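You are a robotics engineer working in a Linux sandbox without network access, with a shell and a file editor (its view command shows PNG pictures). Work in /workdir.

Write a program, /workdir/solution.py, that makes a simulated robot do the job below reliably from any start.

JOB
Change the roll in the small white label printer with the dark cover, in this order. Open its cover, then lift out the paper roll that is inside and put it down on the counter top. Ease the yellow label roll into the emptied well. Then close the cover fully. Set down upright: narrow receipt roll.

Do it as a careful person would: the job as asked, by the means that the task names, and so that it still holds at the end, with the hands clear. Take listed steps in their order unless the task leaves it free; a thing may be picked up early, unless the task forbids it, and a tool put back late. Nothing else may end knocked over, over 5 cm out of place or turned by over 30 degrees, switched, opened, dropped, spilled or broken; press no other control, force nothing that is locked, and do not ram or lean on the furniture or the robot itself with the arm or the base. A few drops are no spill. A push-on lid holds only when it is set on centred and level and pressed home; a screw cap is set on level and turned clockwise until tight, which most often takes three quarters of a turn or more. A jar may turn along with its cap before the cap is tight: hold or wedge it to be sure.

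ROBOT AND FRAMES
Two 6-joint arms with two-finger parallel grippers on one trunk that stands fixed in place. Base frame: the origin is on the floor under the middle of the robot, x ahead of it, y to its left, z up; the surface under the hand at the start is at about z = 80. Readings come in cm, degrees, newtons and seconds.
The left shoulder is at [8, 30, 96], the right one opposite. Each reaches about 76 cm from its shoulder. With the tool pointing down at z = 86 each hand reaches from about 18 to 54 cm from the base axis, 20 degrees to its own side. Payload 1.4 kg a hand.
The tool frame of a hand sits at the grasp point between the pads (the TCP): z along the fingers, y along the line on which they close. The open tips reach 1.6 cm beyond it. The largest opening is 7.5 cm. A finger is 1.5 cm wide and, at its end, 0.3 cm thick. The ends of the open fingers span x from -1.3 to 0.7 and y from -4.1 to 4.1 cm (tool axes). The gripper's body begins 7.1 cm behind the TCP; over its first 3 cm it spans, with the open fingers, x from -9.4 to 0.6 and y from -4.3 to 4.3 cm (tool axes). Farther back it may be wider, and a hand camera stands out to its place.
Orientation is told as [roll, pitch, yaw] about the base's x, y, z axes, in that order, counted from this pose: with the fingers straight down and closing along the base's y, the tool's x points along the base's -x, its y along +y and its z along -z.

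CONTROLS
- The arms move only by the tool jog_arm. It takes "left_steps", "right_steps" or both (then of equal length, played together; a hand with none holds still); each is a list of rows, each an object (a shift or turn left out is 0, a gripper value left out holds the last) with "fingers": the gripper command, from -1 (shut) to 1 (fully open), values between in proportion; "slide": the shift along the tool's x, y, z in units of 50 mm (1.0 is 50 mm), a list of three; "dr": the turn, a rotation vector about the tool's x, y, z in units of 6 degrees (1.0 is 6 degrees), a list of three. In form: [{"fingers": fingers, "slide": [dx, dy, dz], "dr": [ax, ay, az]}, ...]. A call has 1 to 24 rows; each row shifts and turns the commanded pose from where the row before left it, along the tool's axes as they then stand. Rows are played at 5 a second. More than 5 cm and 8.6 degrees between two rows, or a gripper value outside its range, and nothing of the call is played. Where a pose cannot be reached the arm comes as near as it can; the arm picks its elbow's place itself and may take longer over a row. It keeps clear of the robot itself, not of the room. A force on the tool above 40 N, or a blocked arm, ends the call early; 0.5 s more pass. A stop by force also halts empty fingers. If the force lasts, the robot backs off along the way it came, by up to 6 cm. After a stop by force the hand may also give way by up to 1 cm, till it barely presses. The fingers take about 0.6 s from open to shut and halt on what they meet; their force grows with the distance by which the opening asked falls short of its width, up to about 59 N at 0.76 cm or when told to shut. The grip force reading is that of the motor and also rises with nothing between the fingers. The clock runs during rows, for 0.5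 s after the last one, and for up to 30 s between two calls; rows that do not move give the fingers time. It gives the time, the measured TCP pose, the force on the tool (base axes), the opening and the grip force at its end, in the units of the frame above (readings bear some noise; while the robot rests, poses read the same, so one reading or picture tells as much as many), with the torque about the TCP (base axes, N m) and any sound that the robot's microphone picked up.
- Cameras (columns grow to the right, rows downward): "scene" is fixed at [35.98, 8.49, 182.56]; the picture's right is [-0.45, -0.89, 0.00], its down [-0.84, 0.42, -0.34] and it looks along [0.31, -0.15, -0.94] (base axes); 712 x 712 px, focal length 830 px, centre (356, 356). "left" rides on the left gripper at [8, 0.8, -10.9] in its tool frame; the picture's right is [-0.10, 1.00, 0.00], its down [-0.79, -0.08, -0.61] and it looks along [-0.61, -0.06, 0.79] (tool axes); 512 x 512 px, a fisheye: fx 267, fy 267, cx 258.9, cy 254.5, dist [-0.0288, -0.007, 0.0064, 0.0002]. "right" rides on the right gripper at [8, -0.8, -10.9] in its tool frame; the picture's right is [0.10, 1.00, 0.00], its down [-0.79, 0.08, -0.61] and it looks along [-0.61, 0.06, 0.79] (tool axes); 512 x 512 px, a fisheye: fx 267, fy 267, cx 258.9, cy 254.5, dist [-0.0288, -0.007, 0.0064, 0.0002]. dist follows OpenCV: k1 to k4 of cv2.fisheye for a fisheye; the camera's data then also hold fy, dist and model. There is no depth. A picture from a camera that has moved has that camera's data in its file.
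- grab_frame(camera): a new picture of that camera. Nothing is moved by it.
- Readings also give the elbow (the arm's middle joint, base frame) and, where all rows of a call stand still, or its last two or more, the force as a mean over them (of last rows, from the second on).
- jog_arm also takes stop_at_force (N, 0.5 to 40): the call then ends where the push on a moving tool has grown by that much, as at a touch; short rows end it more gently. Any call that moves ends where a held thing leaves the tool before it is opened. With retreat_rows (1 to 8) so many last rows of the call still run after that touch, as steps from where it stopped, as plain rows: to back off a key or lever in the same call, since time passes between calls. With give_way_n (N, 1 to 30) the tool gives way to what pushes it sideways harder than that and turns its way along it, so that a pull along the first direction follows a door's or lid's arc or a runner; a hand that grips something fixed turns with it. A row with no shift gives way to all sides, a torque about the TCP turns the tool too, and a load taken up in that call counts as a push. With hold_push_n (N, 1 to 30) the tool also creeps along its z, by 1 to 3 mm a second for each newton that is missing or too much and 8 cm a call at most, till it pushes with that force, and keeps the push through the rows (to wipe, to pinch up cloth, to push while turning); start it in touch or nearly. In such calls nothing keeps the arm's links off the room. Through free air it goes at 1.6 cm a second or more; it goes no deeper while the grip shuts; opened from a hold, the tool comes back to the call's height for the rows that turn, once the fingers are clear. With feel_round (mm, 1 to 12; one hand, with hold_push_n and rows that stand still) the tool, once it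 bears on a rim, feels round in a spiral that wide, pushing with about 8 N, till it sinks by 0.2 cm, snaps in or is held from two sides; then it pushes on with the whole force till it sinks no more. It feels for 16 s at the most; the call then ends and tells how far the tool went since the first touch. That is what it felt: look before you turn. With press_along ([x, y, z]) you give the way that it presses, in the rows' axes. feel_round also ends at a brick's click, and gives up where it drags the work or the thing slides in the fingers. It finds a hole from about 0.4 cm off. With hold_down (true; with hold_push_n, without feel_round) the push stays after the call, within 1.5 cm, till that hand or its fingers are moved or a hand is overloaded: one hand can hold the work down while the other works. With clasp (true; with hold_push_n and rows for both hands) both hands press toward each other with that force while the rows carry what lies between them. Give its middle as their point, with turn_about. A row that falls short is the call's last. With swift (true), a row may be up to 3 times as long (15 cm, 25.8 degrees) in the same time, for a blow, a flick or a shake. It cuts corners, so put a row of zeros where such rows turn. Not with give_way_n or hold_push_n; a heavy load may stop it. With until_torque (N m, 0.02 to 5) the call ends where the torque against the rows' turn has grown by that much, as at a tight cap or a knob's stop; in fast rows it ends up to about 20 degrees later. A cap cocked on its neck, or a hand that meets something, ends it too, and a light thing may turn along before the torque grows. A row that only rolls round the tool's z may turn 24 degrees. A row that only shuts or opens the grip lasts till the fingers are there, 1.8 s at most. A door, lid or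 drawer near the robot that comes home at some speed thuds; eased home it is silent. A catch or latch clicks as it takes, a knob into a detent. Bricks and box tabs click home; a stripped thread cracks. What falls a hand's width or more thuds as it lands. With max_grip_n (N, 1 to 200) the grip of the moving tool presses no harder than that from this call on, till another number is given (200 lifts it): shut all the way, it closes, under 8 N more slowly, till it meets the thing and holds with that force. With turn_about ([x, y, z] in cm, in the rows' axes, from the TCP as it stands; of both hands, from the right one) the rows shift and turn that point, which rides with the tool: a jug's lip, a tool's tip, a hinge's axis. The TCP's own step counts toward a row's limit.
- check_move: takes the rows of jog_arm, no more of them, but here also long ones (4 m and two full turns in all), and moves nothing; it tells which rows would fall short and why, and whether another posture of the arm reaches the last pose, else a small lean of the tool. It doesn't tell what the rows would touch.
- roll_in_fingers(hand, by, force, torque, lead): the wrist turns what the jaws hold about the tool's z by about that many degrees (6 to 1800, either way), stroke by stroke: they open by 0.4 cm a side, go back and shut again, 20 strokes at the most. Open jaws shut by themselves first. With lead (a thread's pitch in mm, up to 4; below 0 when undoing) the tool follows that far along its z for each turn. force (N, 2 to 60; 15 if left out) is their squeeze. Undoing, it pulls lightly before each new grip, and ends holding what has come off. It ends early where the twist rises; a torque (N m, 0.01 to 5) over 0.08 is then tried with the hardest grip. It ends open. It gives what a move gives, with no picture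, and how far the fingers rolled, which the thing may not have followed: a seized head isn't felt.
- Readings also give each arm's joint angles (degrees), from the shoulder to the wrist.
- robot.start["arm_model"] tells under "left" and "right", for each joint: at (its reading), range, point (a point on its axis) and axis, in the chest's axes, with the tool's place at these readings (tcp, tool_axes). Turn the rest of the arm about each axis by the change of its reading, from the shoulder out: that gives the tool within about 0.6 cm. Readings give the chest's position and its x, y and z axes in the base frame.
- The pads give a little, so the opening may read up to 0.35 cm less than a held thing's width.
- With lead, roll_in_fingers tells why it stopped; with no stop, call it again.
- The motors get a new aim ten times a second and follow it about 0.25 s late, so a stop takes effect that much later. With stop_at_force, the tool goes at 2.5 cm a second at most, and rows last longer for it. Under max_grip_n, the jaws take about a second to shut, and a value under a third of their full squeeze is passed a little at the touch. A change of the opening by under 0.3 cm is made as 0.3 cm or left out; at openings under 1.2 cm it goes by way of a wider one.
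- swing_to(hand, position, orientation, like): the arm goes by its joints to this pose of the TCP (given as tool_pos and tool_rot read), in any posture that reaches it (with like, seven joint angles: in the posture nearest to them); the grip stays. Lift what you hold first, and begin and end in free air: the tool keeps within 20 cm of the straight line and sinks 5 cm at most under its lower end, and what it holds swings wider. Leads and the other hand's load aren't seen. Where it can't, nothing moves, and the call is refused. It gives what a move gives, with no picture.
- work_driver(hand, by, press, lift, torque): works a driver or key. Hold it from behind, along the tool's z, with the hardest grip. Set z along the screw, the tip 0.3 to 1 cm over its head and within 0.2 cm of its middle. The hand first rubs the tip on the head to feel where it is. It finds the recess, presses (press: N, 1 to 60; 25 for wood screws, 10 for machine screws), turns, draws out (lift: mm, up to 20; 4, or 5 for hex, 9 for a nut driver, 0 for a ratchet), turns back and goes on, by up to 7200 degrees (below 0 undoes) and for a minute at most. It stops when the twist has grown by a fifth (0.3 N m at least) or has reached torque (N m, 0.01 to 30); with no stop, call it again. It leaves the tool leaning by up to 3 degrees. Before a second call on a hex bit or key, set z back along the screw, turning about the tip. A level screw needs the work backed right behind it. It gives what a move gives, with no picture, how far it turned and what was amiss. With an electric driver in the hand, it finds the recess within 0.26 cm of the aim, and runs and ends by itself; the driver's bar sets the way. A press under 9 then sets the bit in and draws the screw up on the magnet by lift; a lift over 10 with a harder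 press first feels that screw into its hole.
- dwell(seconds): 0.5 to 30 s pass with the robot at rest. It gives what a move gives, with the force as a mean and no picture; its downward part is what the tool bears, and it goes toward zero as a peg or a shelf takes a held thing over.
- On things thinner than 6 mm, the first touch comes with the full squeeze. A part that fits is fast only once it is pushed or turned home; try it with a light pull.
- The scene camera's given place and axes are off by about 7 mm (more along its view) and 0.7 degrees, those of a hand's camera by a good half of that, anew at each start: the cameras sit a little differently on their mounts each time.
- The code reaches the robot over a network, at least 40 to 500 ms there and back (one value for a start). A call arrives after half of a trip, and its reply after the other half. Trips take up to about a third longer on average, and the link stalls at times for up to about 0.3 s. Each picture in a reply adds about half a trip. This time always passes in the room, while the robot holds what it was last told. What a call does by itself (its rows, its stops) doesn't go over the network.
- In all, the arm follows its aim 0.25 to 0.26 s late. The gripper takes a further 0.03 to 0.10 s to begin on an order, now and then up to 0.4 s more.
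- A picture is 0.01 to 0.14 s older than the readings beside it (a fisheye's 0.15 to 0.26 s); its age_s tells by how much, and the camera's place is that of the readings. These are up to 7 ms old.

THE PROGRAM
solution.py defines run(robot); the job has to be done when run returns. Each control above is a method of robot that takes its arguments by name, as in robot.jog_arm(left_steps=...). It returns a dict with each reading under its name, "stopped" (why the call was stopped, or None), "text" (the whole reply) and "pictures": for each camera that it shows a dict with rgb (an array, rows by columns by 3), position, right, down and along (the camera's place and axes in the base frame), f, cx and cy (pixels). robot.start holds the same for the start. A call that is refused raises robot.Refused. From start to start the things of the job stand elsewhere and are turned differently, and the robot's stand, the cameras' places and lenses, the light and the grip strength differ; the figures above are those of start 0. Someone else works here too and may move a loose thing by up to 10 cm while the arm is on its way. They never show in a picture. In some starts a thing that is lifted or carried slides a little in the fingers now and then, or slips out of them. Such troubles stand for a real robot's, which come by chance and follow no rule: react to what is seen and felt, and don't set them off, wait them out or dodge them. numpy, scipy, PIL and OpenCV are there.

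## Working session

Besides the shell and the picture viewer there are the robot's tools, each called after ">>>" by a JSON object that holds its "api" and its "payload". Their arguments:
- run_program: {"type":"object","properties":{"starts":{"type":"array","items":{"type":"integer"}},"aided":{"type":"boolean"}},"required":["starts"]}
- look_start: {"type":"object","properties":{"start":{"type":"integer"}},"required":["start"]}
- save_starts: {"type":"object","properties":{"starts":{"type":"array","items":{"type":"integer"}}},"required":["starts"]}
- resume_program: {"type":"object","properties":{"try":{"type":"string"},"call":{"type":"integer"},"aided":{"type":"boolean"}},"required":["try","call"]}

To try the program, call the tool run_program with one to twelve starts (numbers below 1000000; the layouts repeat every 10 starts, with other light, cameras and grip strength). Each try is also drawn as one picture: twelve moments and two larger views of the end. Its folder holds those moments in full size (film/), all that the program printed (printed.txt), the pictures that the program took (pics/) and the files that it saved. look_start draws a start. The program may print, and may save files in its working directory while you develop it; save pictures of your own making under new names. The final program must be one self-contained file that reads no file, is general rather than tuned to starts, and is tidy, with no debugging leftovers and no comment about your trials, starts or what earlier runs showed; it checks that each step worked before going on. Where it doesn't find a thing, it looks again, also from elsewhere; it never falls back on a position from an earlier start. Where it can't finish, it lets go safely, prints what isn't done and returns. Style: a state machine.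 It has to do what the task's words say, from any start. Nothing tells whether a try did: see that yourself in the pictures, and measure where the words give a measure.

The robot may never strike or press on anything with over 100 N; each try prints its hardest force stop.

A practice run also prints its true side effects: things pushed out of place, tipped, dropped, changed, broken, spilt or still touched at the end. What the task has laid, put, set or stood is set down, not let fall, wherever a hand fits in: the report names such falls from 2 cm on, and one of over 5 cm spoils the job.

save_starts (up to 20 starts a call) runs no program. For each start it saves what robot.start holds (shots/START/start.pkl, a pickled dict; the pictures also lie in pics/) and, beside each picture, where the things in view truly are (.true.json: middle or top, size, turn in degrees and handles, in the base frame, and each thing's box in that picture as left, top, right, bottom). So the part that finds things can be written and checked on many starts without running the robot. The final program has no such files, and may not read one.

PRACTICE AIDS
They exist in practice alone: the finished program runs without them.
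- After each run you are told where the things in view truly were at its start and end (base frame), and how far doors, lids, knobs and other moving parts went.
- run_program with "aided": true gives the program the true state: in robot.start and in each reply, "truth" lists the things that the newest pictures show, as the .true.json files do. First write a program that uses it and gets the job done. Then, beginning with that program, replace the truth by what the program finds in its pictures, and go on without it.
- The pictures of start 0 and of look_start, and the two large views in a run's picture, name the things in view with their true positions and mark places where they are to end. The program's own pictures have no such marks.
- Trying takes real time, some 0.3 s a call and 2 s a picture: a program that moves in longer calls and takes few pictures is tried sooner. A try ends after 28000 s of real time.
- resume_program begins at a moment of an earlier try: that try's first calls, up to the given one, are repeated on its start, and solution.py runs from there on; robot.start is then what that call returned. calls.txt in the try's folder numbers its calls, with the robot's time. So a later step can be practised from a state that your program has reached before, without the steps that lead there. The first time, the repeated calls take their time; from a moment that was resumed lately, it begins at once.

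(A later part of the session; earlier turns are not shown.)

View /tmp/ends0.png

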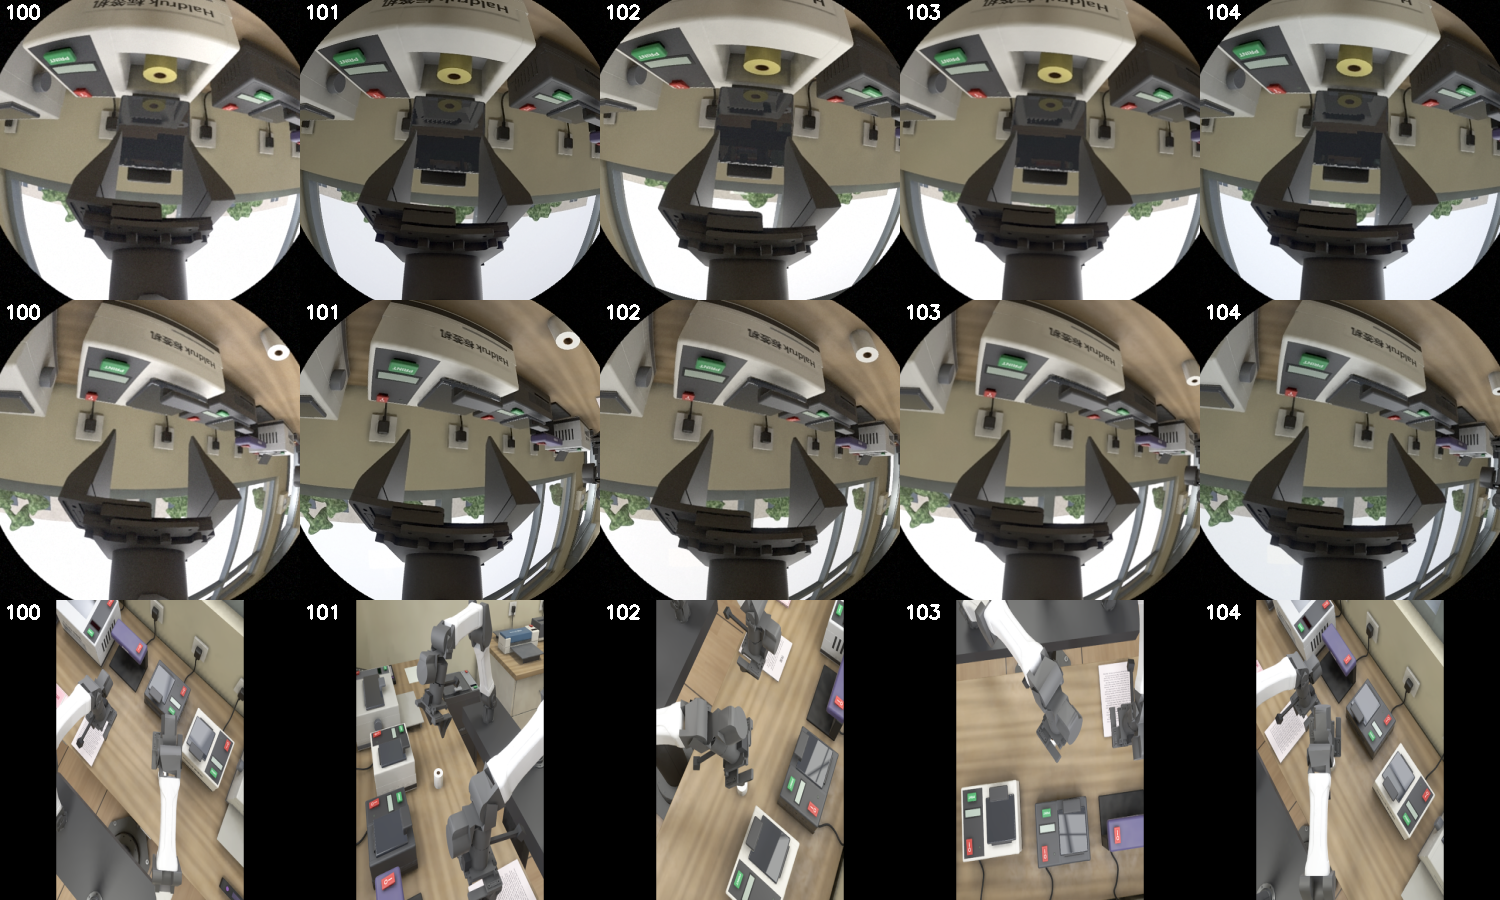

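View /tmp/ends1.png

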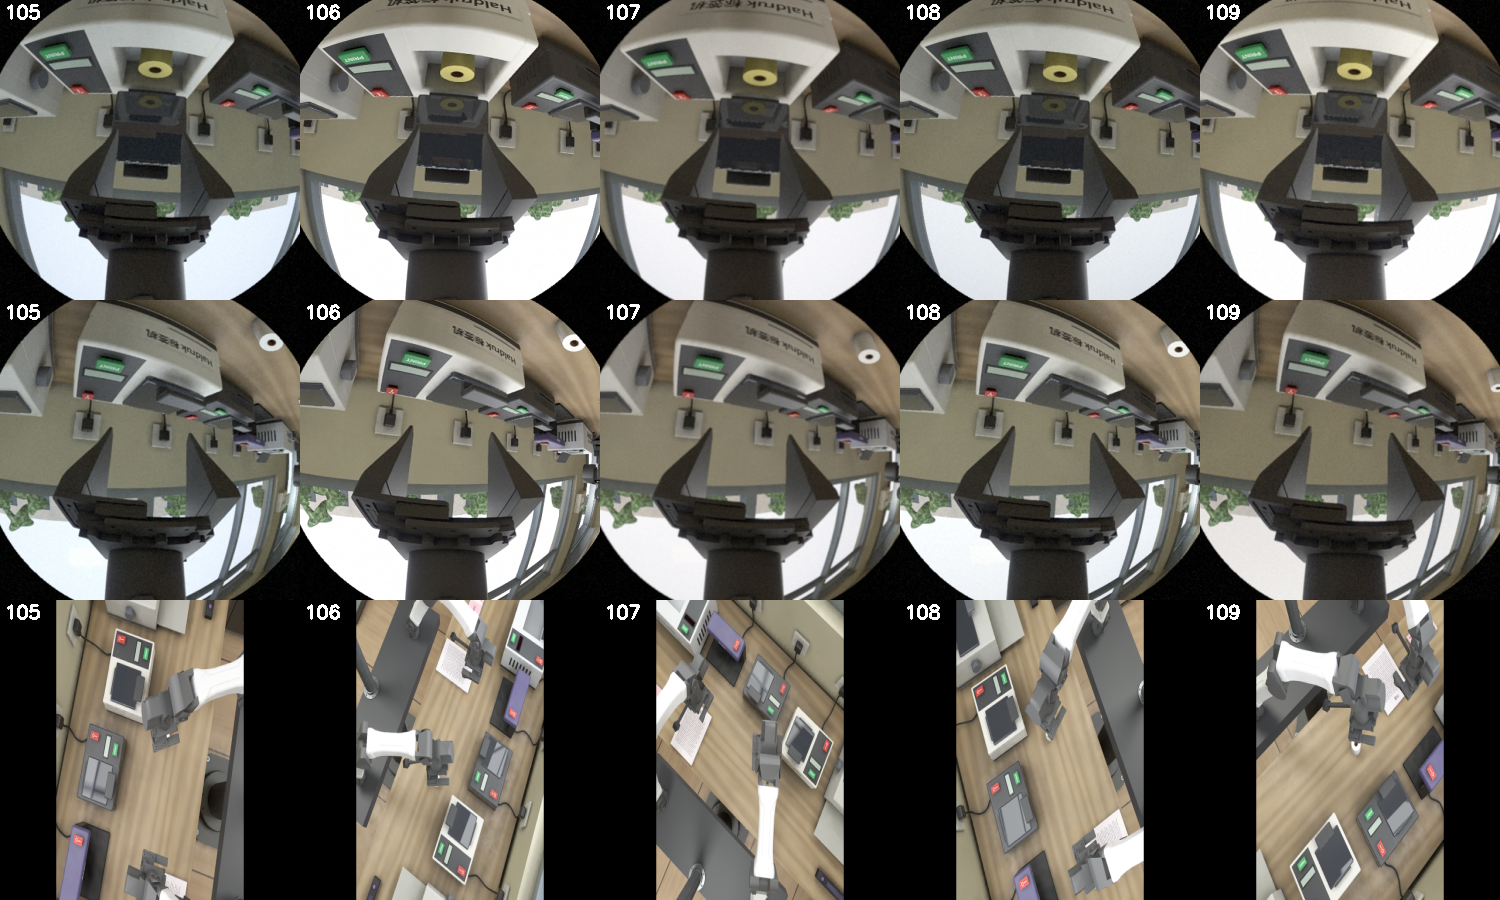

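>>> {"api": "run_program", "payload": {"starts": [2310,4471,5832,6193,7254,8615,9076,13427,25588,37949,41202,58366]}}

```text
start 2310: the program ran to its end; ended at 193 s after 109 calls; force stops 0; side effects: none; picture: runs/037_start2310/film.png
truly, at the start (base frame, cm): label printer lid middle [65.6, -15.6, 92.2], turned to -0.0 degrees (shut 0.0, open 79.0); narrow receipt roll middle [67.0, -15.6, 88.2], turned 90.0 degrees; sales counter top top [59.5, 25.0, 80.0], turned -90.0 degrees; yellow label roll middle [38.4, -23.1, 82.2], turned -30.0 degrees; label printer well top [67.0, -15.6, 86.0], turned -90.0 degrees; bundle of void invoices middle [38.5, 37.0, 80.3], turned -90.0 degrees; label printer print key middle [60.8, -26.4, 91.7], slid to -0.0 (shut 0.0, open 0.4); label printer middle [67.0, -20.0, 85.5], turned -90.0 degrees; fresh ribbon cassette middle [35.5, -59.0, 81.4], turned -90.0 degrees; label printer power switch middle [72.5, -27.9, 91.5], turned to -7.0 degrees (shut -7.0, open 7.0); wad of banknotes middle [37.5, 63.0, 80.5], turned -90.0 degrees; banknote counter start key middle [64.3, 52.6, 95.7], slid to -0.0 (shut 0.0, open 0.4); uv note checker power switch middle [74.7, 28.0, 94.5], turned to -7.0 degrees (shut -7.0, open 7.0); uv note checker middle [71.8, 35.0, 87.0], turned -90.0 degrees; receipt printer lid middle [71.1, 11.9, 90.2], turned to -0.0 degrees (shut 0.0, open 79.0); dot matrix invoice printer lid middle [70.8, -52.8, 95.0], turned to -0.0 degrees (shut 0.0, open 79.0)
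truly, at the end (base frame, cm): label printer lid middle [65.6, -15.6, 92.2], turned to -0.0 degrees (shut 0.0, open 79.0); narrow receipt roll middle [47.3, -5.5, 82.2], turned 120.0 degrees; sales counter top top [59.5, 25.0, 80.0], turned -90.0 degrees; label printer well top [67.0, -15.6, 86.0], turned -90.0 degrees; bundle of void invoices middle [38.5, 37.0, 80.3], turned -90.0 degrees; receipt printer print key middle [67.3, 2.1, 89.7], slid to -0.0 (shut 0.0, open 0.4); label printer print key middle [60.8, -26.4, 91.8], slid to -0.0 (shut 0.0, open 0.4); label printer middle [67.0, -20.0, 85.5], turned -90.0 degrees; receipt printer lid middle [71.1, 11.9, 90.2], turned to -0.0 degrees (shut 0.0, open 79.0); receipt printer power switch middle [77.0, 0.6, 89.5], turned to -7.0 degrees (shut -7.0, open 7.0); receipt printer middle [72.5, 8.0, 84.5], turned -90.0 degrees; wad of banknotes middle [37.5, 63.0, 80.5], turned -90.0 degrees; banknote counter start key middle [64.3, 52.6, 95.7], slid to -0.0 (shut 0.0, open 0.4); label printer power switch middle [72.5, -27.9, 91.5], turned to -7.0 degrees (shut -7.0, open 7.0); uv note checker power switch middle [74.7, 28.0, 94.5], turned to -7.0 degrees (shut -7.0, open 7.0); uv note checker middle [71.8, 35.0, 87.0], turned -90.0 degrees
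truly, parts that move: label printer lid turns from 0 (shut) to 79 (open) degrees: -0 at the start, -0 to 83.6 on the way, -0 at the end; label printer print key slides from 0 (shut) to 4 (open) mm: -0 at the start, -0 to -0 on the way, -0 at the end; label printer power switch turns from -7 (shut) to 7 (open) degrees: -7 at the start, -7 to -7 on the way, -7 at the end; banknote counter start key slides from 0 (shut) to 4 (open) mm: -0 at the start, -0 to -0 on the way, -0 at the end; uv note checker power switch turns from -7 (shut) to 7 (open) degrees: -7 at the start, -7 to -7 on the way, -7 at the end; receipt printer lid turns from 0 (shut) to 79 (open) degrees: -0 at the start, -0 to -0 on the way, -0 at the end; dot matrix invoice printer lid turns from 0 (shut) to 79 (open) degrees: -0 at the start, -0 to -0 on the way, -0 at the end; receipt printer print key slides from 0 (shut) to 4 (open) mm: -0 at the start, -0 to -0 on the way, -0 at the end
The roll is changed and the cover is shut.

start 4471: the program ran to its end; ended at 183 s after 102 calls; force stops 0; side effects: none; picture: runs/037_start4471/film.png
truly, at the start (base frame, cm): label printer lid middle [60.6, -20.6, 92.2], turned to -0.0 degrees (shut 0.0, open 79.0); narrow receipt roll middle [62.0, -20.6, 88.2], turned 90.0 degrees; sales counter top top [54.5, 20.0, 80.0], turned -90.0 degrees; yellow label roll middle [44.7, -31.5, 82.2], turned 144.0 degrees; label printer well top [62.0, -20.6, 86.0], turned -90.0 degrees; bundle of void invoices middle [33.5, 32.0, 80.3], turned -90.0 degrees; label printer print key middle [55.8, -31.4, 91.7], slid to -0.0 (shut 0.0, open 0.4); label printer middle [62.0, -25.0, 85.5], turned -90.0 degrees; banknote counter start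 key middle [59.3, 47.6, 95.7], slid to -0.0 (shut 0.0, open 0.4); label printer power switch middle [67.5, -32.9, 91.5], turned to -7.0 degrees (shut -7.0, open 7.0); wad of banknotes middle [32.5, 58.0, 80.5], turned -90.0 degrees; uv note checker middle [66.8, 30.0, 87.0], turned -90.0 degrees; uv note checker power switch middle [69.7, 23.0, 94.5], turned to -7.0 degrees (shut -7.0, open 7.0); receipt printer lid middle [66.1, 6.9, 90.2], turned to -0.0 degrees (shut 0.0, open 79.0); receipt printer print key middle [62.3, -2.9, 89.7], slid to -0.0 (shut 0.0, open 0.4); fresh ribbon cassette middle [30.5, -64.0, 81.4], turned -90.0 degrees
truly, at the end (base frame, cm): label printer lid middle [60.6, -20.6, 92.2], turned to -0.0 degrees (shut 0.0, open 79.0); narrow receipt roll middle [45.6, -10.4, 82.2], turned 115.0 degrees; sales counter top top [54.5, 20.0, 80.0], turned -90.0 degrees; yellow label roll middle [62.4, -20.5, 88.2], turned 149.0 degrees; label printer well top [62.0, -20.6, 86.0], turned -90.0 degrees; bundle of void invoices middle [33.5, 32.0, 80.3], turned -90.0 degrees; receipt printer print key middle [62.3, -2.9, 89.7], slid to -0.0 (shut 0.0, open 0.4); label printer print key middle [55.8, -31.4, 91.8], slid to -0.0 (shut 0.0, open 0.4); label printer middle [62.0, -25.0, 85.5], turned -90.0 degrees; banknote counter start key middle [59.3, 47.6, 95.7], slid to -0.0 (shut 0.0, open 0.4); wad of banknotes middle [32.5, 58.0, 80.5], turned -90.0 degrees; receipt printer lid middle [66.1, 6.9, 90.2], turned to -0.0 degrees (shut 0.0, open 79.0); receipt printer power switch middle [72.0, -4.4, 89.5], turned to -7.0 degrees (shut -7.0, open 7.0); uv note checker middle [66.8, 30.0, 87.0], turned -90.0 degrees; receipt printer middle [67.5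, 3.0, 84.5], turned -90.0 degrees; uv note checker power switch middle [69.7, 23.0, 94.5], turned to -7.0 degrees (shut -7.0, open 7.0)
truly, parts that move: label printer lid turns from 0 (shut) to 79 (open) degrees: -0 at the start, -0 to 82.6 on the way, -0 at the end; label printer print key slides from 0 (shut) to 4 (open) mm: -0 at the start, -0 to -0 on the way, -0 at the end; banknote counter start key slides from 0 (shut) to 4 (open) mm: -0 at the start, -0 to -0 on the way, -0 at the end; label printer power switch turns from -7 (shut) to 7 (open) degrees: -7 at the start, -7 to -7 on the way, -7 at the end; uv note checker power switch turns from -7 (shut) to 7 (open) degrees: -7 at the start, -7 to -7 on the way, -7 at the end; receipt printer lid turns from 0 (shut) to 79 (open) degrees: -0 at the start, -0 to -0 on the way, -0 at the end; receipt printer print key slides from 0 (shut) to 4 (open) mm: -0 at the start, -0 to -0 on the way, -0 at the end; receipt printer power switch turns from -7 (shut) to 7 (open) degrees: -7 at the start, -7 to -7 on the way, -7 at the end
The roll is changed and the cover is shut.

start 5832: the program ran to its end; ended at 263 s after 121 calls; force stops 0; side effects: none; picture: runs/037_start5832/film.png
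truly, at the start (base frame, cm): label printer lid middle [70.6, -10.6, 92.2], turned to -0.0 degrees (shut 0.0, open 79.0); narrow receipt roll middle [72.0, -10.6, 88.2], turned 90.0 degrees; sales counter top top [64.5, 30.0, 80.0], turned -90.0 degrees; yellow label roll middle [42.8, -16.3, 82.2], turned -121.0 degrees; bundle of void invoices middle [43.5, 42.0, 80.3], turned -90.0 degrees; fresh ribbon cassette middle [40.5, -54.0, 81.4], turned -90.0 degrees; label printer print key middle [65.8, -21.4, 91.7], slid to -0.0 (shut 0.0, open 0.4); label printer middle [72.0, -15.0, 85.5], turned -90.0 degrees; sales counter third upper drawer middle [47.9, -3.5, 61.9], slid to 0.0 (shut 0.0, open 28.5); wad of banknotes middle [42.5, 68.0, 80.5], turned -90.0 degrees; receipt printer lid middle [76.1, 16.9, 90.2], turned to -0.0 degrees (shut 0.0, open 79.0); receipt printer print key middle [72.3, 7.1, 89.7], slid to -0.0 (shut 0.0, open 0.4); uv note checker power switch middle [79.7, 33.0, 94.5], turned to -7.0 degrees (shut -7.0, open 7.0); dot matrix invoice printer lid middle [75.8, -47.8, 95.0], turned to -0.0 degrees (shut 0.0, open 79.0); banknote counter start key middle [69.3, 57.6, 95.7], slid to -0.0 (shut 0.0, open 0.4); uv note checker middle [76.8, 40.0, 87.0], turned -90.0 degrees
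truly, at the end (base frame, cm): label printer lid middle [70.6, -10.6, 92.2], turned to -0.0 degrees (shut 0.0, open 79.0); narrow receipt roll middle [55.2, -0.5, 82.2], turned 128.0 degrees; sales counter top top [64.5, 30.0, 80.0], turned -90.0 degrees; yellow label roll middle [72.3, -10.5, 88.2], turned -145.0 degrees; bundle of void invoices middle [43.5, 42.0, 80.3], turned -90.0 degrees; receipt printer print key middle [72.3, 7.1, 89.7], slid to -0.0 (shut 0.0, open 0.4); label printer print key middle [65.8, -21.4, 91.8], slid to -0.0 (shut 0.0, open 0.4); label printer middle [72.0, -15.0, 85.5], turned -90.0 degrees; receipt printer lid middle [76.1, 16.9, 90.2], turned to -0.0 degrees (shut 0.0, open 79.0); receipt printer power switch middle [82.0, 5.6, 89.5], turned to -7.0 degrees (shut -7.0, open 7.0); receipt printer middle [77.5, 13.0, 84.5], turned -90.0 degrees; label printer power switch middle [77.5, -22.9, 91.5], turned to -7.0 degrees (shut -7.0, open 7.0); sales counter third upper drawer middle [47.9, -3.5, 61.9], slid to 0.0 (shut 0.0, open 28.5); wad of banknotes middle [42.5, 68.0, 80.5], turned -90.0 degrees; uv note checker power switch middle [79.7, 33.0, 94.5], turned to -7.0 degrees (shut -7.0, open 7.0); banknote counter start key middle [69.3, 57.6, 95.7], slid to -0.0 (shut 0.0, open 0.4)
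truly, parts that move: label printer lid turns from 0 (shut) to 79 (open) degrees: -0 at the start, -0 to 83.7 on the way, -0 at the end; label printer print key slides from 0 (shut) to 4 (open) mm: -0 at the start, -0 to -0 on the way, -0 at the end; sales counter third upper drawer slides from 0 (shut) to 285 (open) mm: 0 at the start, 0 to 0 on the way, 0 at the end; receipt printer lid turns from 0 (shut) to 79 (open) degrees: -0 at the start, -0 to -0 on the way, -0 at the end; receipt printer print key slides from 0 (shut) to 4 (open) mm: -0 at the start, -0 to -0 on the way, -0 at the end; uv note checker power switch turns from -7 (shut) to 7 (open) degrees: -7 at the start, -7 to -7 on the way, -7 at the end; dot matrix invoice printer lid turns from 0 (shut) to 79 (open) degrees: -0 at the start, -0 to -0 on the way, -0 at the end; banknote counter start key slides from 0 (shut) to 4 (open) mm: -0 at the start, -0 to -0 on the way, -0 at the end
take_roll: the move was cut short (stopped in row 8 (right hand): the held thing left the tool; the commanded pose is now the measured one)
recover: the old roll is not in the fingers
The roll is changed and the cover is shut.

start 6193: the program ran to its end; ended at 201 s after 104 calls; force stops 0; side effects: none; picture: runs/037_start6193/film.png
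truly, at the start (base frame, cm): label printer lid middle [60.6, -20.6, 92.2], turned to -0.0 degrees (shut 0.0, open 79.0); narrow receipt roll middle [62.0, -20.6, 88.2], turned 90.0 degrees; sales counter top top [54.5, 20.0, 80.0], turned -90.0 degrees; yellow label roll middle [40.5, -19.1, 82.2], turned -112.0 degrees; label printer well top [62.0, -20.6, 86.0], turned -90.0 degrees; bundle of void invoices middle [33.5, 32.0, 80.3], turned -90.0 degrees; label printer middle [62.0, -25.0, 85.5], turned -90.0 degrees; banknote counter start key middle [59.3, 47.6, 95.7], slid to -0.0 (shut 0.0, open 0.4); label printer power switch middle [67.5, -32.9, 91.5], turned to -7.0 degrees (shut -7.0, open 7.0); wad of banknotes middle [32.5, 58.0, 80.5], turned -90.0 degrees; uv note checker middle [66.8, 30.0, 87.0], turned -90.0 degrees; sales counter third upper drawer middle [37.9, -13.5, 61.9], slid to 0.0 (shut 0.0, open 28.5); uv note checker power switch middle [69.7, 23.0, 94.5], turned to -7.0 degrees (shut -7.0, open 7.0); receipt printer lid middle [66.1, 6.9, 90.2], turned to -0.0 degrees (shut 0.0, open 79.0); receipt printer print key middle [62.3, -2.9, 89.7], slid to -0.0 (shut 0.0, open 0.4); fresh ribbon cassette middle [30.5, -64.0, 81.4], turned -90.0 degrees
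truly, at the end (base frame, cm): label printer lid middle [60.6, -20.6, 92.2], turned to -0.0 degrees (shut 0.0, open 79.0); narrow receipt roll middle [42.7, 1.7, 82.2], turned 129.0 degrees; sales counter top top [54.5, 20.0, 80.0], turned -90.0 degrees; yellow label roll middle [62.5, -20.5, 88.2], turned -127.0 degrees; label printer well top [62.0, -20.6, 86.0], turned -90.0 degrees; bundle of void invoices middle [33.5, 32.0, 80.3], turned -90.0 degrees; receipt printer print key middle [62.3, -2.9, 89.7], slid to -0.0 (shut 0.0, open 0.4); receipt printer lid middle [66.1, 6.9, 90.2], turned to -0.0 degrees (shut 0.0, open 79.0); banknote counter start key middle [59.3, 47.6, 95.7], slid to -0.0 (shut 0.0, open 0.4); receipt printer middle [67.5, 3.0, 84.5], turned -90.0 degrees; wad of banknotes middle [32.5, 58.0, 80.5], turned -90.0 degrees; uv note checker middle [66.8, 30.0, 87.0], turned -90.0 degrees; uv note checker power switch middle [69.7, 23.0, 94.5], turned to -7.0 degrees (shut -7.0, open 7.0); receipt printer power switch middle [72.0, -4.4, 89.5], turned to -7.0 degrees (shut -7.0, open 7.0); label printer middle [62.0, -25.0, 85.5], turned -90.0 degrees; label printer print key middle [55.8, -31.4, 91.8], slid to -0.0 (shut 0.0, open 0.4)
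truly, parts that move: label printer lid turns from 0 (shut) to 79 (open) degrees: -0 at the start, -0 to 83 on the way, -0 at the end; banknote counter start key slides from 0 (shut) to 4 (open) mm: -0 at the start, -0 to -0 on the way, -0 at the end; label printer power switch turns from -7 (shut) to 7 (open) degrees: -7 at the start, -7 to -7 on the way, -7 at the end; sales counter third upper drawer slides from 0 (shut) to 285 (open) mm: 0 at the start, 0 to 0 on the way, 0 at the end; uv note checker power switch turns from -7 (shut) to 7 (open) degrees: -7 at the start, -7 to -7 on the way, -7 at the end; receipt printer lid turns from 0 (shut) to 79 (open) degrees: -0 at the start, -0 to -0 on the way, -0 at the end; receipt printer print key slides from 0 (shut) to 4 (open) mm: -0 at the start, -0 to -0 on the way, -0 at the end; receipt printer power switch turns from -7 (shut) to 7 (open) degrees: -7 at the start, -7 to -7 on the way, -7 at the end
The roll is changed and the cover is shut.

start 7254: the program ran to its end; ended at 207 s after 98 calls; force stops 0; side effects: none; picture: runs/037_start7254/film.png
truly, at the start (base frame, cm): label printer lid middle [60.6, -15.6, 92.2], turned to -0.0 degrees (shut 0.0, open 79.0); narrow receipt roll middle [62.0, -15.6, 88.2], turned 90.0 degrees; sales counter top top [54.5, 25.0, 80.0], turned -90.0 degrees; yellow label roll middle [43.0, -9.8, 82.2], turned -70.0 degrees; label printer well top [62.0, -15.6, 86.0], turned -90.0 degrees; bundle of void invoices middle [33.5, 37.0, 80.3], turned -90.0 degrees; label printer print key middle [55.8, -26.4, 91.7], slid to -0.0 (shut 0.0, open 0.4); label printer middle [62.0, -20.0, 85.5], turned -90.0 degrees; label printer power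 switch middle [67.5, -27.9, 91.5], turned to -7.0 degrees (shut -7.0, open 7.0); uv note checker power switch middle [69.7, 28.0, 94.5], turned to -7.0 degrees (shut -7.0, open 7.0); uv note checker middle [66.8, 35.0, 87.0], turned -90.0 degrees; banknote counter start key middle [59.3, 52.6, 95.7], slid to -0.0 (shut 0.0, open 0.4); fresh ribbon cassette middle [30.5, -59.0, 81.4], turned -90.0 degrees; receipt printer lid middle [66.1, 11.9, 90.2], turned to -0.0 degrees (shut 0.0, open 79.0); wad of banknotes middle [32.5, 63.0, 80.5], turned -90.0 degrees; dot matrix invoice printer lid middle [65.8, -52.8, 95.0], turned to -0.0 degrees (shut 0.0, open 79.0)
truly, at the end (base frame, cm): label printer lid middle [60.6, -15.6, 92.2], turned to -0.0 degrees (shut 0.0, open 79.0); narrow receipt roll middle [43.0, 11.6, 82.2], turned 137.0 degrees; sales counter top top [54.5, 25.0, 80.0], turned -90.0 degrees; yellow label roll middle [62.2, -15.7, 88.2], turned -104.0 degrees; label printer well top [62.0, -15.6, 86.0], turned -90.0 degrees; bundle of void invoices middle [33.5, 37.0, 80.3], turned -90.0 degrees; receipt printer print key middle [62.3, 2.1, 89.7], slid to -0.0 (shut 0.0, open 0.4); receipt printer lid middle [66.1, 11.9, 90.2], turned to -0.0 degrees (shut 0.0, open 79.0); receipt printer middle [67.5, 8.0, 84.5], turned -90.0 degrees; uv note checker power switch middle [69.7, 28.0, 94.5], turned to -7.0 degrees (shut -7.0, open 7.0); uv note checker middle [66.8, 35.0, 87.0], turned -90.0 degrees; banknote counter start key middle [59.3, 52.6, 95.7], slid to -0.0 (shut 0.0, open 0.4); receipt printer power switch middle [72.0, 0.6, 89.5], turned to -7.0 degrees (shut -7.0, open 7.0); wad of banknotes middle [32.5, 63.0, 80.5], turned -90.0 degrees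; label printer middle [62.0, -20.0, 85.5], turned -90.0 degrees; label printer print key middle [55.8, -26.4, 91.8], slid to -0.0 (shut 0.0, open 0.4)
truly, parts that move: label printer lid turns from 0 (shut) to 79 (open) degrees: -0 at the start, -0 to 83 on the way, -0 at the end; label printer print key slides from 0 (shut) to 4 (open) mm: -0 at the start, -0 to -0 on the way, -0 at the end; label printer power switch turns from -7 (shut) to 7 (open) degrees: -7 at the start, -7 to -7 on the way, -7 at the end; uv note checker power switch turns from -7 (shut) to 7 (open) degrees: -7 at the start, -7 to -7 on the way, -7 at the end; banknote counter start key slides from 0 (shut) to 4 (open) mm: -0 at the start, -0 to -0 on the way, -0 at the end; receipt printer lid turns from 0 (shut) to 79 (open) degrees: -0 at the start, -0 to -0 on the way, -0 at the end; dot matrix invoice printer lid turns from 0 (shut) to 79 (open) degrees: -0 at the start, -0 to -0 on the way, -0 at the end; receipt printer print key slides from 0 (shut) to 4 (open) mm: -0 at the start, -0 to -0 on the way, -0 at the end
The roll is changed and the cover is shut.

start 8615: the program ran to its end; ended at 194 s after 112 calls; force stops 0; side effects: none; picture: runs/037_start8615/film.png
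truly, at the start (base frame, cm): label printer lid middle [65.6, -15.6, 92.2], turned to -0.0 degrees (shut 0.0, open 79.0); narrow receipt roll middle [67.0, -15.6, 88.2], turned 90.0 degrees; sales counter top top [59.5, 25.0, 80.0], turned -90.0 degrees; yellow label roll middle [43.3, -28.2, 82.2], turned 20.0 degrees; label printer well top [67.0, -15.6, 86.0], turned -90.0 degrees; bundle of void invoices middle [38.5, 37.0, 80.3], turned -90.0 degrees; label printer print key middle [60.8, -26.4, 91.7], slid to -0.0 (shut 0.0, open 0.4); label printer middle [67.0, -20.0, 85.5], turned -90.0 degrees; fresh ribbon cassette middle [35.5, -59.0, 81.4], turned -90.0 degrees; label printer power switch middle [72.5, -27.9, 91.5], turned to -7.0 degrees (shut -7.0, open 7.0); wad of banknotes middle [37.5, 63.0, 80.5], turned -90.0 degrees; banknote counter start key middle [64.3, 52.6, 95.7], slid to -0.0 (shut 0.0, open 0.4); uv note checker power switch middle [74.7, 28.0, 94.5], turned to -7.0 degrees (shut -7.0, open 7.0); uv note checker middle [71.8, 35.0, 87.0], turned -90.0 degrees; receipt printer lid middle [71.1, 11.9, 90.2], turned to -0.0 degrees (shut 0.0, open 79.0); dot matrix invoice printer lid middle [70.8, -52.8, 95.0], turned to -0.0 degrees (shut 0.0, open 79.0)
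truly, at the end (base frame, cm): label printer lid middle [65.6, -15.6, 92.2], turned to -0.0 degrees (shut 0.0, open 79.0); narrow receipt roll middle [47.4, -7.5, 82.2], turned 120.0 degrees; sales counter top top [59.5, 25.0, 80.0], turned -90.0 degrees; label printer well top [67.0, -15.6, 86.0], turned -90.0 degrees; bundle of void invoices middle [38.5, 37.0, 80.3], turned -90.0 degrees; label printer print key middle [60.8, -26.4, 91.8], slid to -0.0 (shut 0.0, open 0.4); receipt printer print key middle [67.3, 2.1, 89.7], slid to -0.0 (shut 0.0, open 0.4); label printer middle [67.0, -20.0, 85.5], turned -90.0 degrees; receipt printer power switch middle [77.0, 0.6, 89.5], turned to -7.0 degrees (shut -7.0, open 7.0); receipt printer lid middle [71.1, 11.9, 90.2], turned to -0.0 degrees (shut 0.0, open 79.0); label printer power switch middle [72.5, -27.9, 91.5], turned to -7.0 degrees (shut -7.0, open 7.0); receipt printer middle [72.5, 8.0, 84.5], turned -90.0 degrees; wad of banknotes middle [37.5, 63.0, 80.5], turned -90.0 degrees; banknote counter start key middle [64.3, 52.6, 95.7], slid to -0.0 (shut 0.0, open 0.4); uv note checker power switch middle [74.7, 28.0, 94.5], turned to -7.0 degrees (shut -7.0, open 7.0); uv note checker middle [71.8, 35.0, 87.0], turned -90.0 degrees
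truly, parts that move: label printer lid turns from 0 (shut) to 79 (open) degrees: -0 at the start, -0 to 83.2 on the way, -0 at the end; label printer print key slides from 0 (shut) to 4 (open) mm: -0 at the start, -0 to -0 on the way, -0 at the end; label printer power switch turns from -7 (shut) to 7 (open) degrees: -7 at the start, -7 to -7 on the way, -7 at the end; banknote counter start key slides from 0 (shut) to 4 (open) mm: -0 at the start, -0 to -0 on the way, -0 at the end; uv note checker power switch turns from -7 (shut) to 7 (open) degrees: -7 at the start, -7 to -7 on the way, -7 at the end; receipt printer lid turns from 0 (shut) to 79 (open) degrees: -0 at the start, -0 to -0 on the way, -0 at the end; dot matrix invoice printer lid turns from 0 (shut) to 79 (open) degrees: -0 at the start, -0 to -0 on the way, -0 at the end; receipt printer print key slides from 0 (shut) to 4 (open) mm: -0 at the start, -0 to -0 on the way, -0 at the end
The roll is changed and the cover is shut.

start 9076: the program ran to its end; ended at 182 s after 108 calls; force stops 0; side effects: none; picture: runs/037_start9076/film.png
truly, at the start (base frame, cm): label printer lid middle [60.6, -20.6, 92.2], turned to -0.0 degrees (shut 0.0, open 79.0); narrow receipt roll middle [62.0, -20.6, 88.2], turned 90.0 degrees; sales counter top top [54.5, 20.0, 80.0], turned -90.0 degrees; yellow label roll middle [45.2, -36.9, 82.2], turned -126.0 degrees; label printer well top [62.0, -20.6, 86.0], turned -90.0 degrees; bundle of void invoices middle [33.5, 32.0, 80.3], turned -90.0 degrees; label printer print key middle [55.8, -31.4, 91.7], slid to -0.0 (shut 0.0, open 0.4); label printer middle [62.0, -25.0, 85.5], turned -90.0 degrees; banknote counter start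 key middle [59.3, 47.6, 95.7], slid to -0.0 (shut 0.0, open 0.4); label printer power switch middle [67.5, -32.9, 91.5], turned to -7.0 degrees (shut -7.0, open 7.0); wad of banknotes middle [32.5, 58.0, 80.5], turned -90.0 degrees; uv note checker middle [66.8, 30.0, 87.0], turned -90.0 degrees; uv note checker power switch middle [69.7, 23.0, 94.5], turned to -7.0 degrees (shut -7.0, open 7.0); receipt printer lid middle [66.1, 6.9, 90.2], turned to -0.0 degrees (shut 0.0, open 79.0); receipt printer print key middle [62.3, -2.9, 89.7], slid to -0.0 (shut 0.0, open 0.4); fresh ribbon cassette middle [30.5, -64.0, 81.4], turned -90.0 degrees
truly, at the end (base frame, cm): label printer lid middle [60.6, -20.5, 92.2], turned to -0.0 degrees (shut 0.0, open 79.0); narrow receipt roll middle [42.4, -10.3, 82.2], turned 123.0 degrees; sales counter top top [54.5, 20.0, 80.0], turned -90.0 degrees; label printer well top [62.0, -20.5, 86.0], turned -90.0 degrees; bundle of void invoices middle [33.5, 32.0, 80.3], turned -90.0 degrees; receipt printer print key middle [62.3, -2.9, 89.7], slid to -0.0 (shut 0.0, open 0.4); label printer print key middle [55.8, -31.4, 91.8], slid to -0.0 (shut 0.0, open 0.4); banknote counter start key middle [59.3, 47.6, 95.7], slid to -0.0 (shut 0.0, open 0.4); label printer middle [62.0, -25.0, 85.5], turned -90.0 degrees; wad of banknotes middle [32.5, 58.0, 80.5], turned -90.0 degrees; uv note checker middle [66.8, 30.0, 87.0], turned -90.0 degrees; receipt printer lid middle [66.1, 6.9, 90.2], turned to -0.0 degrees (shut 0.0, open 79.0); uv note checker power switch middle [69.7, 23.0, 94.5], turned to -7.0 degrees (shut -7.0, open 7.0); receipt printer power switch middle [72.0, -4.4, 89.5], turned to -7.0 degrees (shut -7.0, open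 7.0); receipt printer middle [67.5, 3.0, 84.5], turned -90.0 degrees; label printer power switch middle [67.5, -32.9, 91.5], turned to -7.0 degrees (shut -7.0, open 7.0)
truly, parts that move: label printer lid turns from 0 (shut) to 79 (open) degrees: -0 at the start, -0 to 83.5 on the way, -0 at the end; label printer print key slides from 0 (shut) to 4 (open) mm: -0 at the start, -0 to -0 on the way, -0 at the end; banknote counter start key slides from 0 (shut) to 4 (open) mm: -0 at the start, -0 to -0 on the way, -0 at the end; label printer power switch turns from -7 (shut) to 7 (open) degrees: -7 at the start, -7 to -7 on the way, -7 at the end; uv note checker power switch turns from -7 (shut) to 7 (open) degrees: -7 at the start, -7 to -7 on the way, -7 at the end; receipt printer lid turns from 0 (shut) to 79 (open) degrees: -0 at the start, -0 to -0 on the way, -0 at the end; receipt printer print key slides from 0 (shut) to 4 (open) mm: -0 at the start, -0 to -0 on the way, -0 at the end; receipt printer power switch turns from -7 (shut) to 7 (open) degrees: -7 at the start, -7 to -7 on the way, -7 at the end
The roll is changed and the cover is shut.

start 13427: the program ran to its end; ended at 196 s after 105 calls; force stops 0; side effects: none; picture: runs/037_start13427/film.png
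truly, at the start (base frame, cm): label printer lid middle [60.6, -20.6, 92.2], turned to -0.0 degrees (shut 0.0, open 79.0); narrow receipt roll middle [62.0, -20.6, 88.2], turned 90.0 degrees; sales counter top top [54.5, 20.0, 80.0], turned -90.0 degrees; yellow label roll middle [32.9, -24.2, 82.2], turned 13.0 degrees; label printer well top [62.0, -20.6, 86.0], turned -90.0 degrees; bundle of void invoices middle [33.5, 32.0, 80.3], turned -90.0 degrees; label printer middle [62.0, -25.0, 85.5], turned -90.0 degrees; banknote counter start key middle [59.3, 47.6, 95.7], slid to -0.0 (shut 0.0, open 0.4); label printer power switch middle [67.5, -32.9, 91.5], turned to -7.0 degrees (shut -7.0, open 7.0); wad of banknotes middle [32.5, 58.0, 80.5], turned -90.0 degrees; uv note checker middle [66.8, 30.0, 87.0], turned -90.0 degrees; uv note checker power switch middle [69.7, 23.0, 94.5], turned to -7.0 degrees (shut -7.0, open 7.0); sales counter third upper drawer middle [37.9, -13.5, 61.9], slid to 0.0 (shut 0.0, open 28.5); receipt printer lid middle [66.1, 6.9, 90.2], turned to -0.0 degrees (shut 0.0, open 79.0); receipt printer print key middle [62.3, -2.9, 89.7], slid to -0.0 (shut 0.0, open 0.4); sales counter second upper drawer middle [37.9, 53.5, 61.9], slid to 0.0 (shut 0.0, open 28.5)
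truly, at the end (base frame, cm): label printer lid middle [60.6, -20.5, 92.2], turned to -0.0 degrees (shut 0.0, open 79.0); narrow receipt roll middle [45.5, -8.4, 82.2], turned 119.0 degrees; sales counter top top [54.5, 20.0, 80.0], turned -90.0 degrees; label printer well top [62.0, -20.5, 86.0], turned -90.0 degrees; bundle of void invoices middle [33.5, 32.0, 80.3], turned -90.0 degrees; receipt printer print key middle [62.3, -2.9, 89.7], slid to -0.0 (shut 0.0, open 0.4); label printer print key middle [55.8, -31.4, 91.8], slid to -0.0 (shut 0.0, open 0.4); banknote counter start key middle [59.3, 47.6, 95.7], slid to -0.0 (shut 0.0, open 0.4); label printer middle [62.0, -25.0, 85.5], turned -90.0 degrees; receipt printer lid middle [66.1, 6.9, 90.2], turned to -0.0 degrees (shut 0.0, open 79.0); receipt printer power switch middle [72.0, -4.4, 89.5], turned to -7.0 degrees (shut -7.0, open 7.0); receipt printer middle [67.5, 3.0, 84.5], turned -90.0 degrees; wad of banknotes middle [32.5, 58.0, 80.5], turned -90.0 degrees; uv note checker middle [66.8, 30.0, 87.0], turned -90.0 degrees; uv note checker power switch middle [69.7, 23.0, 94.5], turned to -7.0 degrees (shut -7.0, open 7.0); label printer power switch middle [67.5, -32.9, 91.5], turned to -7.0 degrees (shut -7.0, open 7.0)
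truly, parts that move: label printer lid turns from 0 (shut) to 79 (open) degrees: -0 at the start, -0 to 82.8 on the way, -0 at the end; banknote counter start key slides from 0 (shut) to 4 (open) mm: -0 at the start, -0 to -0 on the way, -0 at the end; label printer power switch turns from -7 (shut) to 7 (open) degrees: -7 at the start, -7 to -7 on the way, -7 at the end; uv note checker power switch turns from -7 (shut) to 7 (open) degrees: -7 at the start, -7 to -7 on the way, -7 at the end; sales counter third upper drawer slides from 0 (shut) to 285 (open) mm: 0 at the start, 0 to 0 on the way, 0 at the end; receipt printer lid turns from 0 (shut) to 79 (open) degrees: -0 at the start, -0 to -0 on the way, -0 at the end; receipt printer print key slides from 0 (shut) to 4 (open) mm: -0 at the start, -0 to -0 on the way, -0 at the end; sales counter second upper drawer slides from 0 (shut) to 285 (open) mm: 0 at the start, 0 to 0 on the way, 0 at the end
The roll is changed and the cover is shut.

start 25588: the program ran to its end; ended at 199 s after 103 calls; force stops 0; side effects: none; picture: runs/037_start25588/film.png
truly, at the start (base frame, cm): label printer lid middle [60.6, -20.6, 92.2], turned to -0.0 degrees (shut 0.0, open 79.0); narrow receipt roll middle [62.0, -20.6, 88.2], turned 90.0 degrees; sales counter top top [54.5, 20.0, 80.0], turned -90.0 degrees; yellow label roll middle [47.6, -30.2, 82.2], turned 14.0 degrees; label printer well top [62.0, -20.6, 86.0], turned -90.0 degrees; bundle of void invoices middle [33.5, 32.0, 80.3], turned -90.0 degrees; label printer print key middle [55.8, -31.4, 91.7], slid to -0.0 (shut 0.0, open 0.4); label printer middle [62.0, -25.0, 85.5], turned -90.0 degrees; banknote counter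 start key middle [59.3, 47.6, 95.7], slid to -0.0 (shut 0.0, open 0.4); label printer power switch middle [67.5, -32.9, 91.5], turned to -7.0 degrees (shut -7.0, open 7.0); wad of banknotes middle [32.5, 58.0, 80.5], turned -90.0 degrees; uv note checker middle [66.8, 30.0, 87.0], turned -90.0 degrees; uv note checker power switch middle [69.7, 23.0, 94.5], turned to -7.0 degrees (shut -7.0, open 7.0); receipt printer lid middle [66.1, 6.9, 90.2], turned to -0.0 degrees (shut 0.0, open 79.0); receipt printer print key middle [62.3, -2.9, 89.7], slid to -0.0 (shut 0.0, open 0.4); fresh ribbon cassette middle [30.5, -64.0, 81.4], turned -90.0 degrees
truly, at the end (base frame, cm): label printer lid middle [60.6, -20.6, 92.2], turned to -0.0 degrees (shut 0.0, open 79.0); narrow receipt roll middle [42.3, -10.4, 82.2], turned 120.0 degrees; sales counter top top [54.5, 20.0, 80.0], turned -90.0 degrees; yellow label roll middle [62.3, -20.5, 88.2], turned 14.0 degrees; label printer well top [62.0, -20.6, 86.0], turned -90.0 degrees; bundle of void invoices middle [33.5, 32.0, 80.3], turned -90.0 degrees; receipt printer print key middle [62.3, -2.9, 89.7], slid to -0.0 (shut 0.0, open 0.4); label printer print key middle [55.8, -31.4, 91.8], slid to -0.0 (shut 0.0, open 0.4); banknote counter start key middle [59.3, 47.6, 95.7], slid to -0.0 (shut 0.0, open 0.4); label printer middle [62.0, -25.0, 85.5], turned -90.0 degrees; wad of banknotes middle [32.5, 58.0, 80.5], turned -90.0 degrees; uv note checker middle [66.8, 30.0, 87.0], turned -90.0 degrees; uv note checker power switch middle [69.7, 23.0, 94.5], turned to -7.0 degrees (shut -7.0, open 7.0); receipt printer lid middle [66.1, 6.9, 90.2], turned to -0.0 degrees (shut 0.0, open 79.0); receipt printer power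 switch middle [72.0, -4.4, 89.5], turned to -7.0 degrees (shut -7.0, open 7.0); receipt printer middle [67.5, 3.0, 84.5], turned -90.0 degrees
truly, parts that move: label printer lid turns from 0 (shut) to 79 (open) degrees: -0 at the start, -0 to 82.9 on the way, -0 at the end; label printer print key slides from 0 (shut) to 4 (open) mm: -0 at the start, -0 to -0 on the way, -0 at the end; banknote counter start key slides from 0 (shut) to 4 (open) mm: -0 at the start, -0 to -0 on the way, -0 at the end; label printer power switch turns from -7 (shut) to 7 (open) degrees: -7 at the start, -7 to -7 on the way, -7 at the end; uv note checker power switch turns from -7 (shut) to 7 (open) degrees: -7 at the start, -7 to -7 on the way, -7 at the end; receipt printer lid turns from 0 (shut) to 79 (open) degrees: -0 at the start, -0 to -0 on the way, -0 at the end; receipt printer print key slides from 0 (shut) to 4 (open) mm: -0 at the start, -0 to -0 on the way, -0 at the end; receipt printer power switch turns from -7 (shut) to 7 (open) degrees: -7 at the start, -7 to -7 on the way, -7 at the end
The roll is changed and the cover is shut.

start 37949: the program ran to its end; ended at 203 s after 107 calls; force stops 0; side effects: none; picture: runs/037_start37949/film.png
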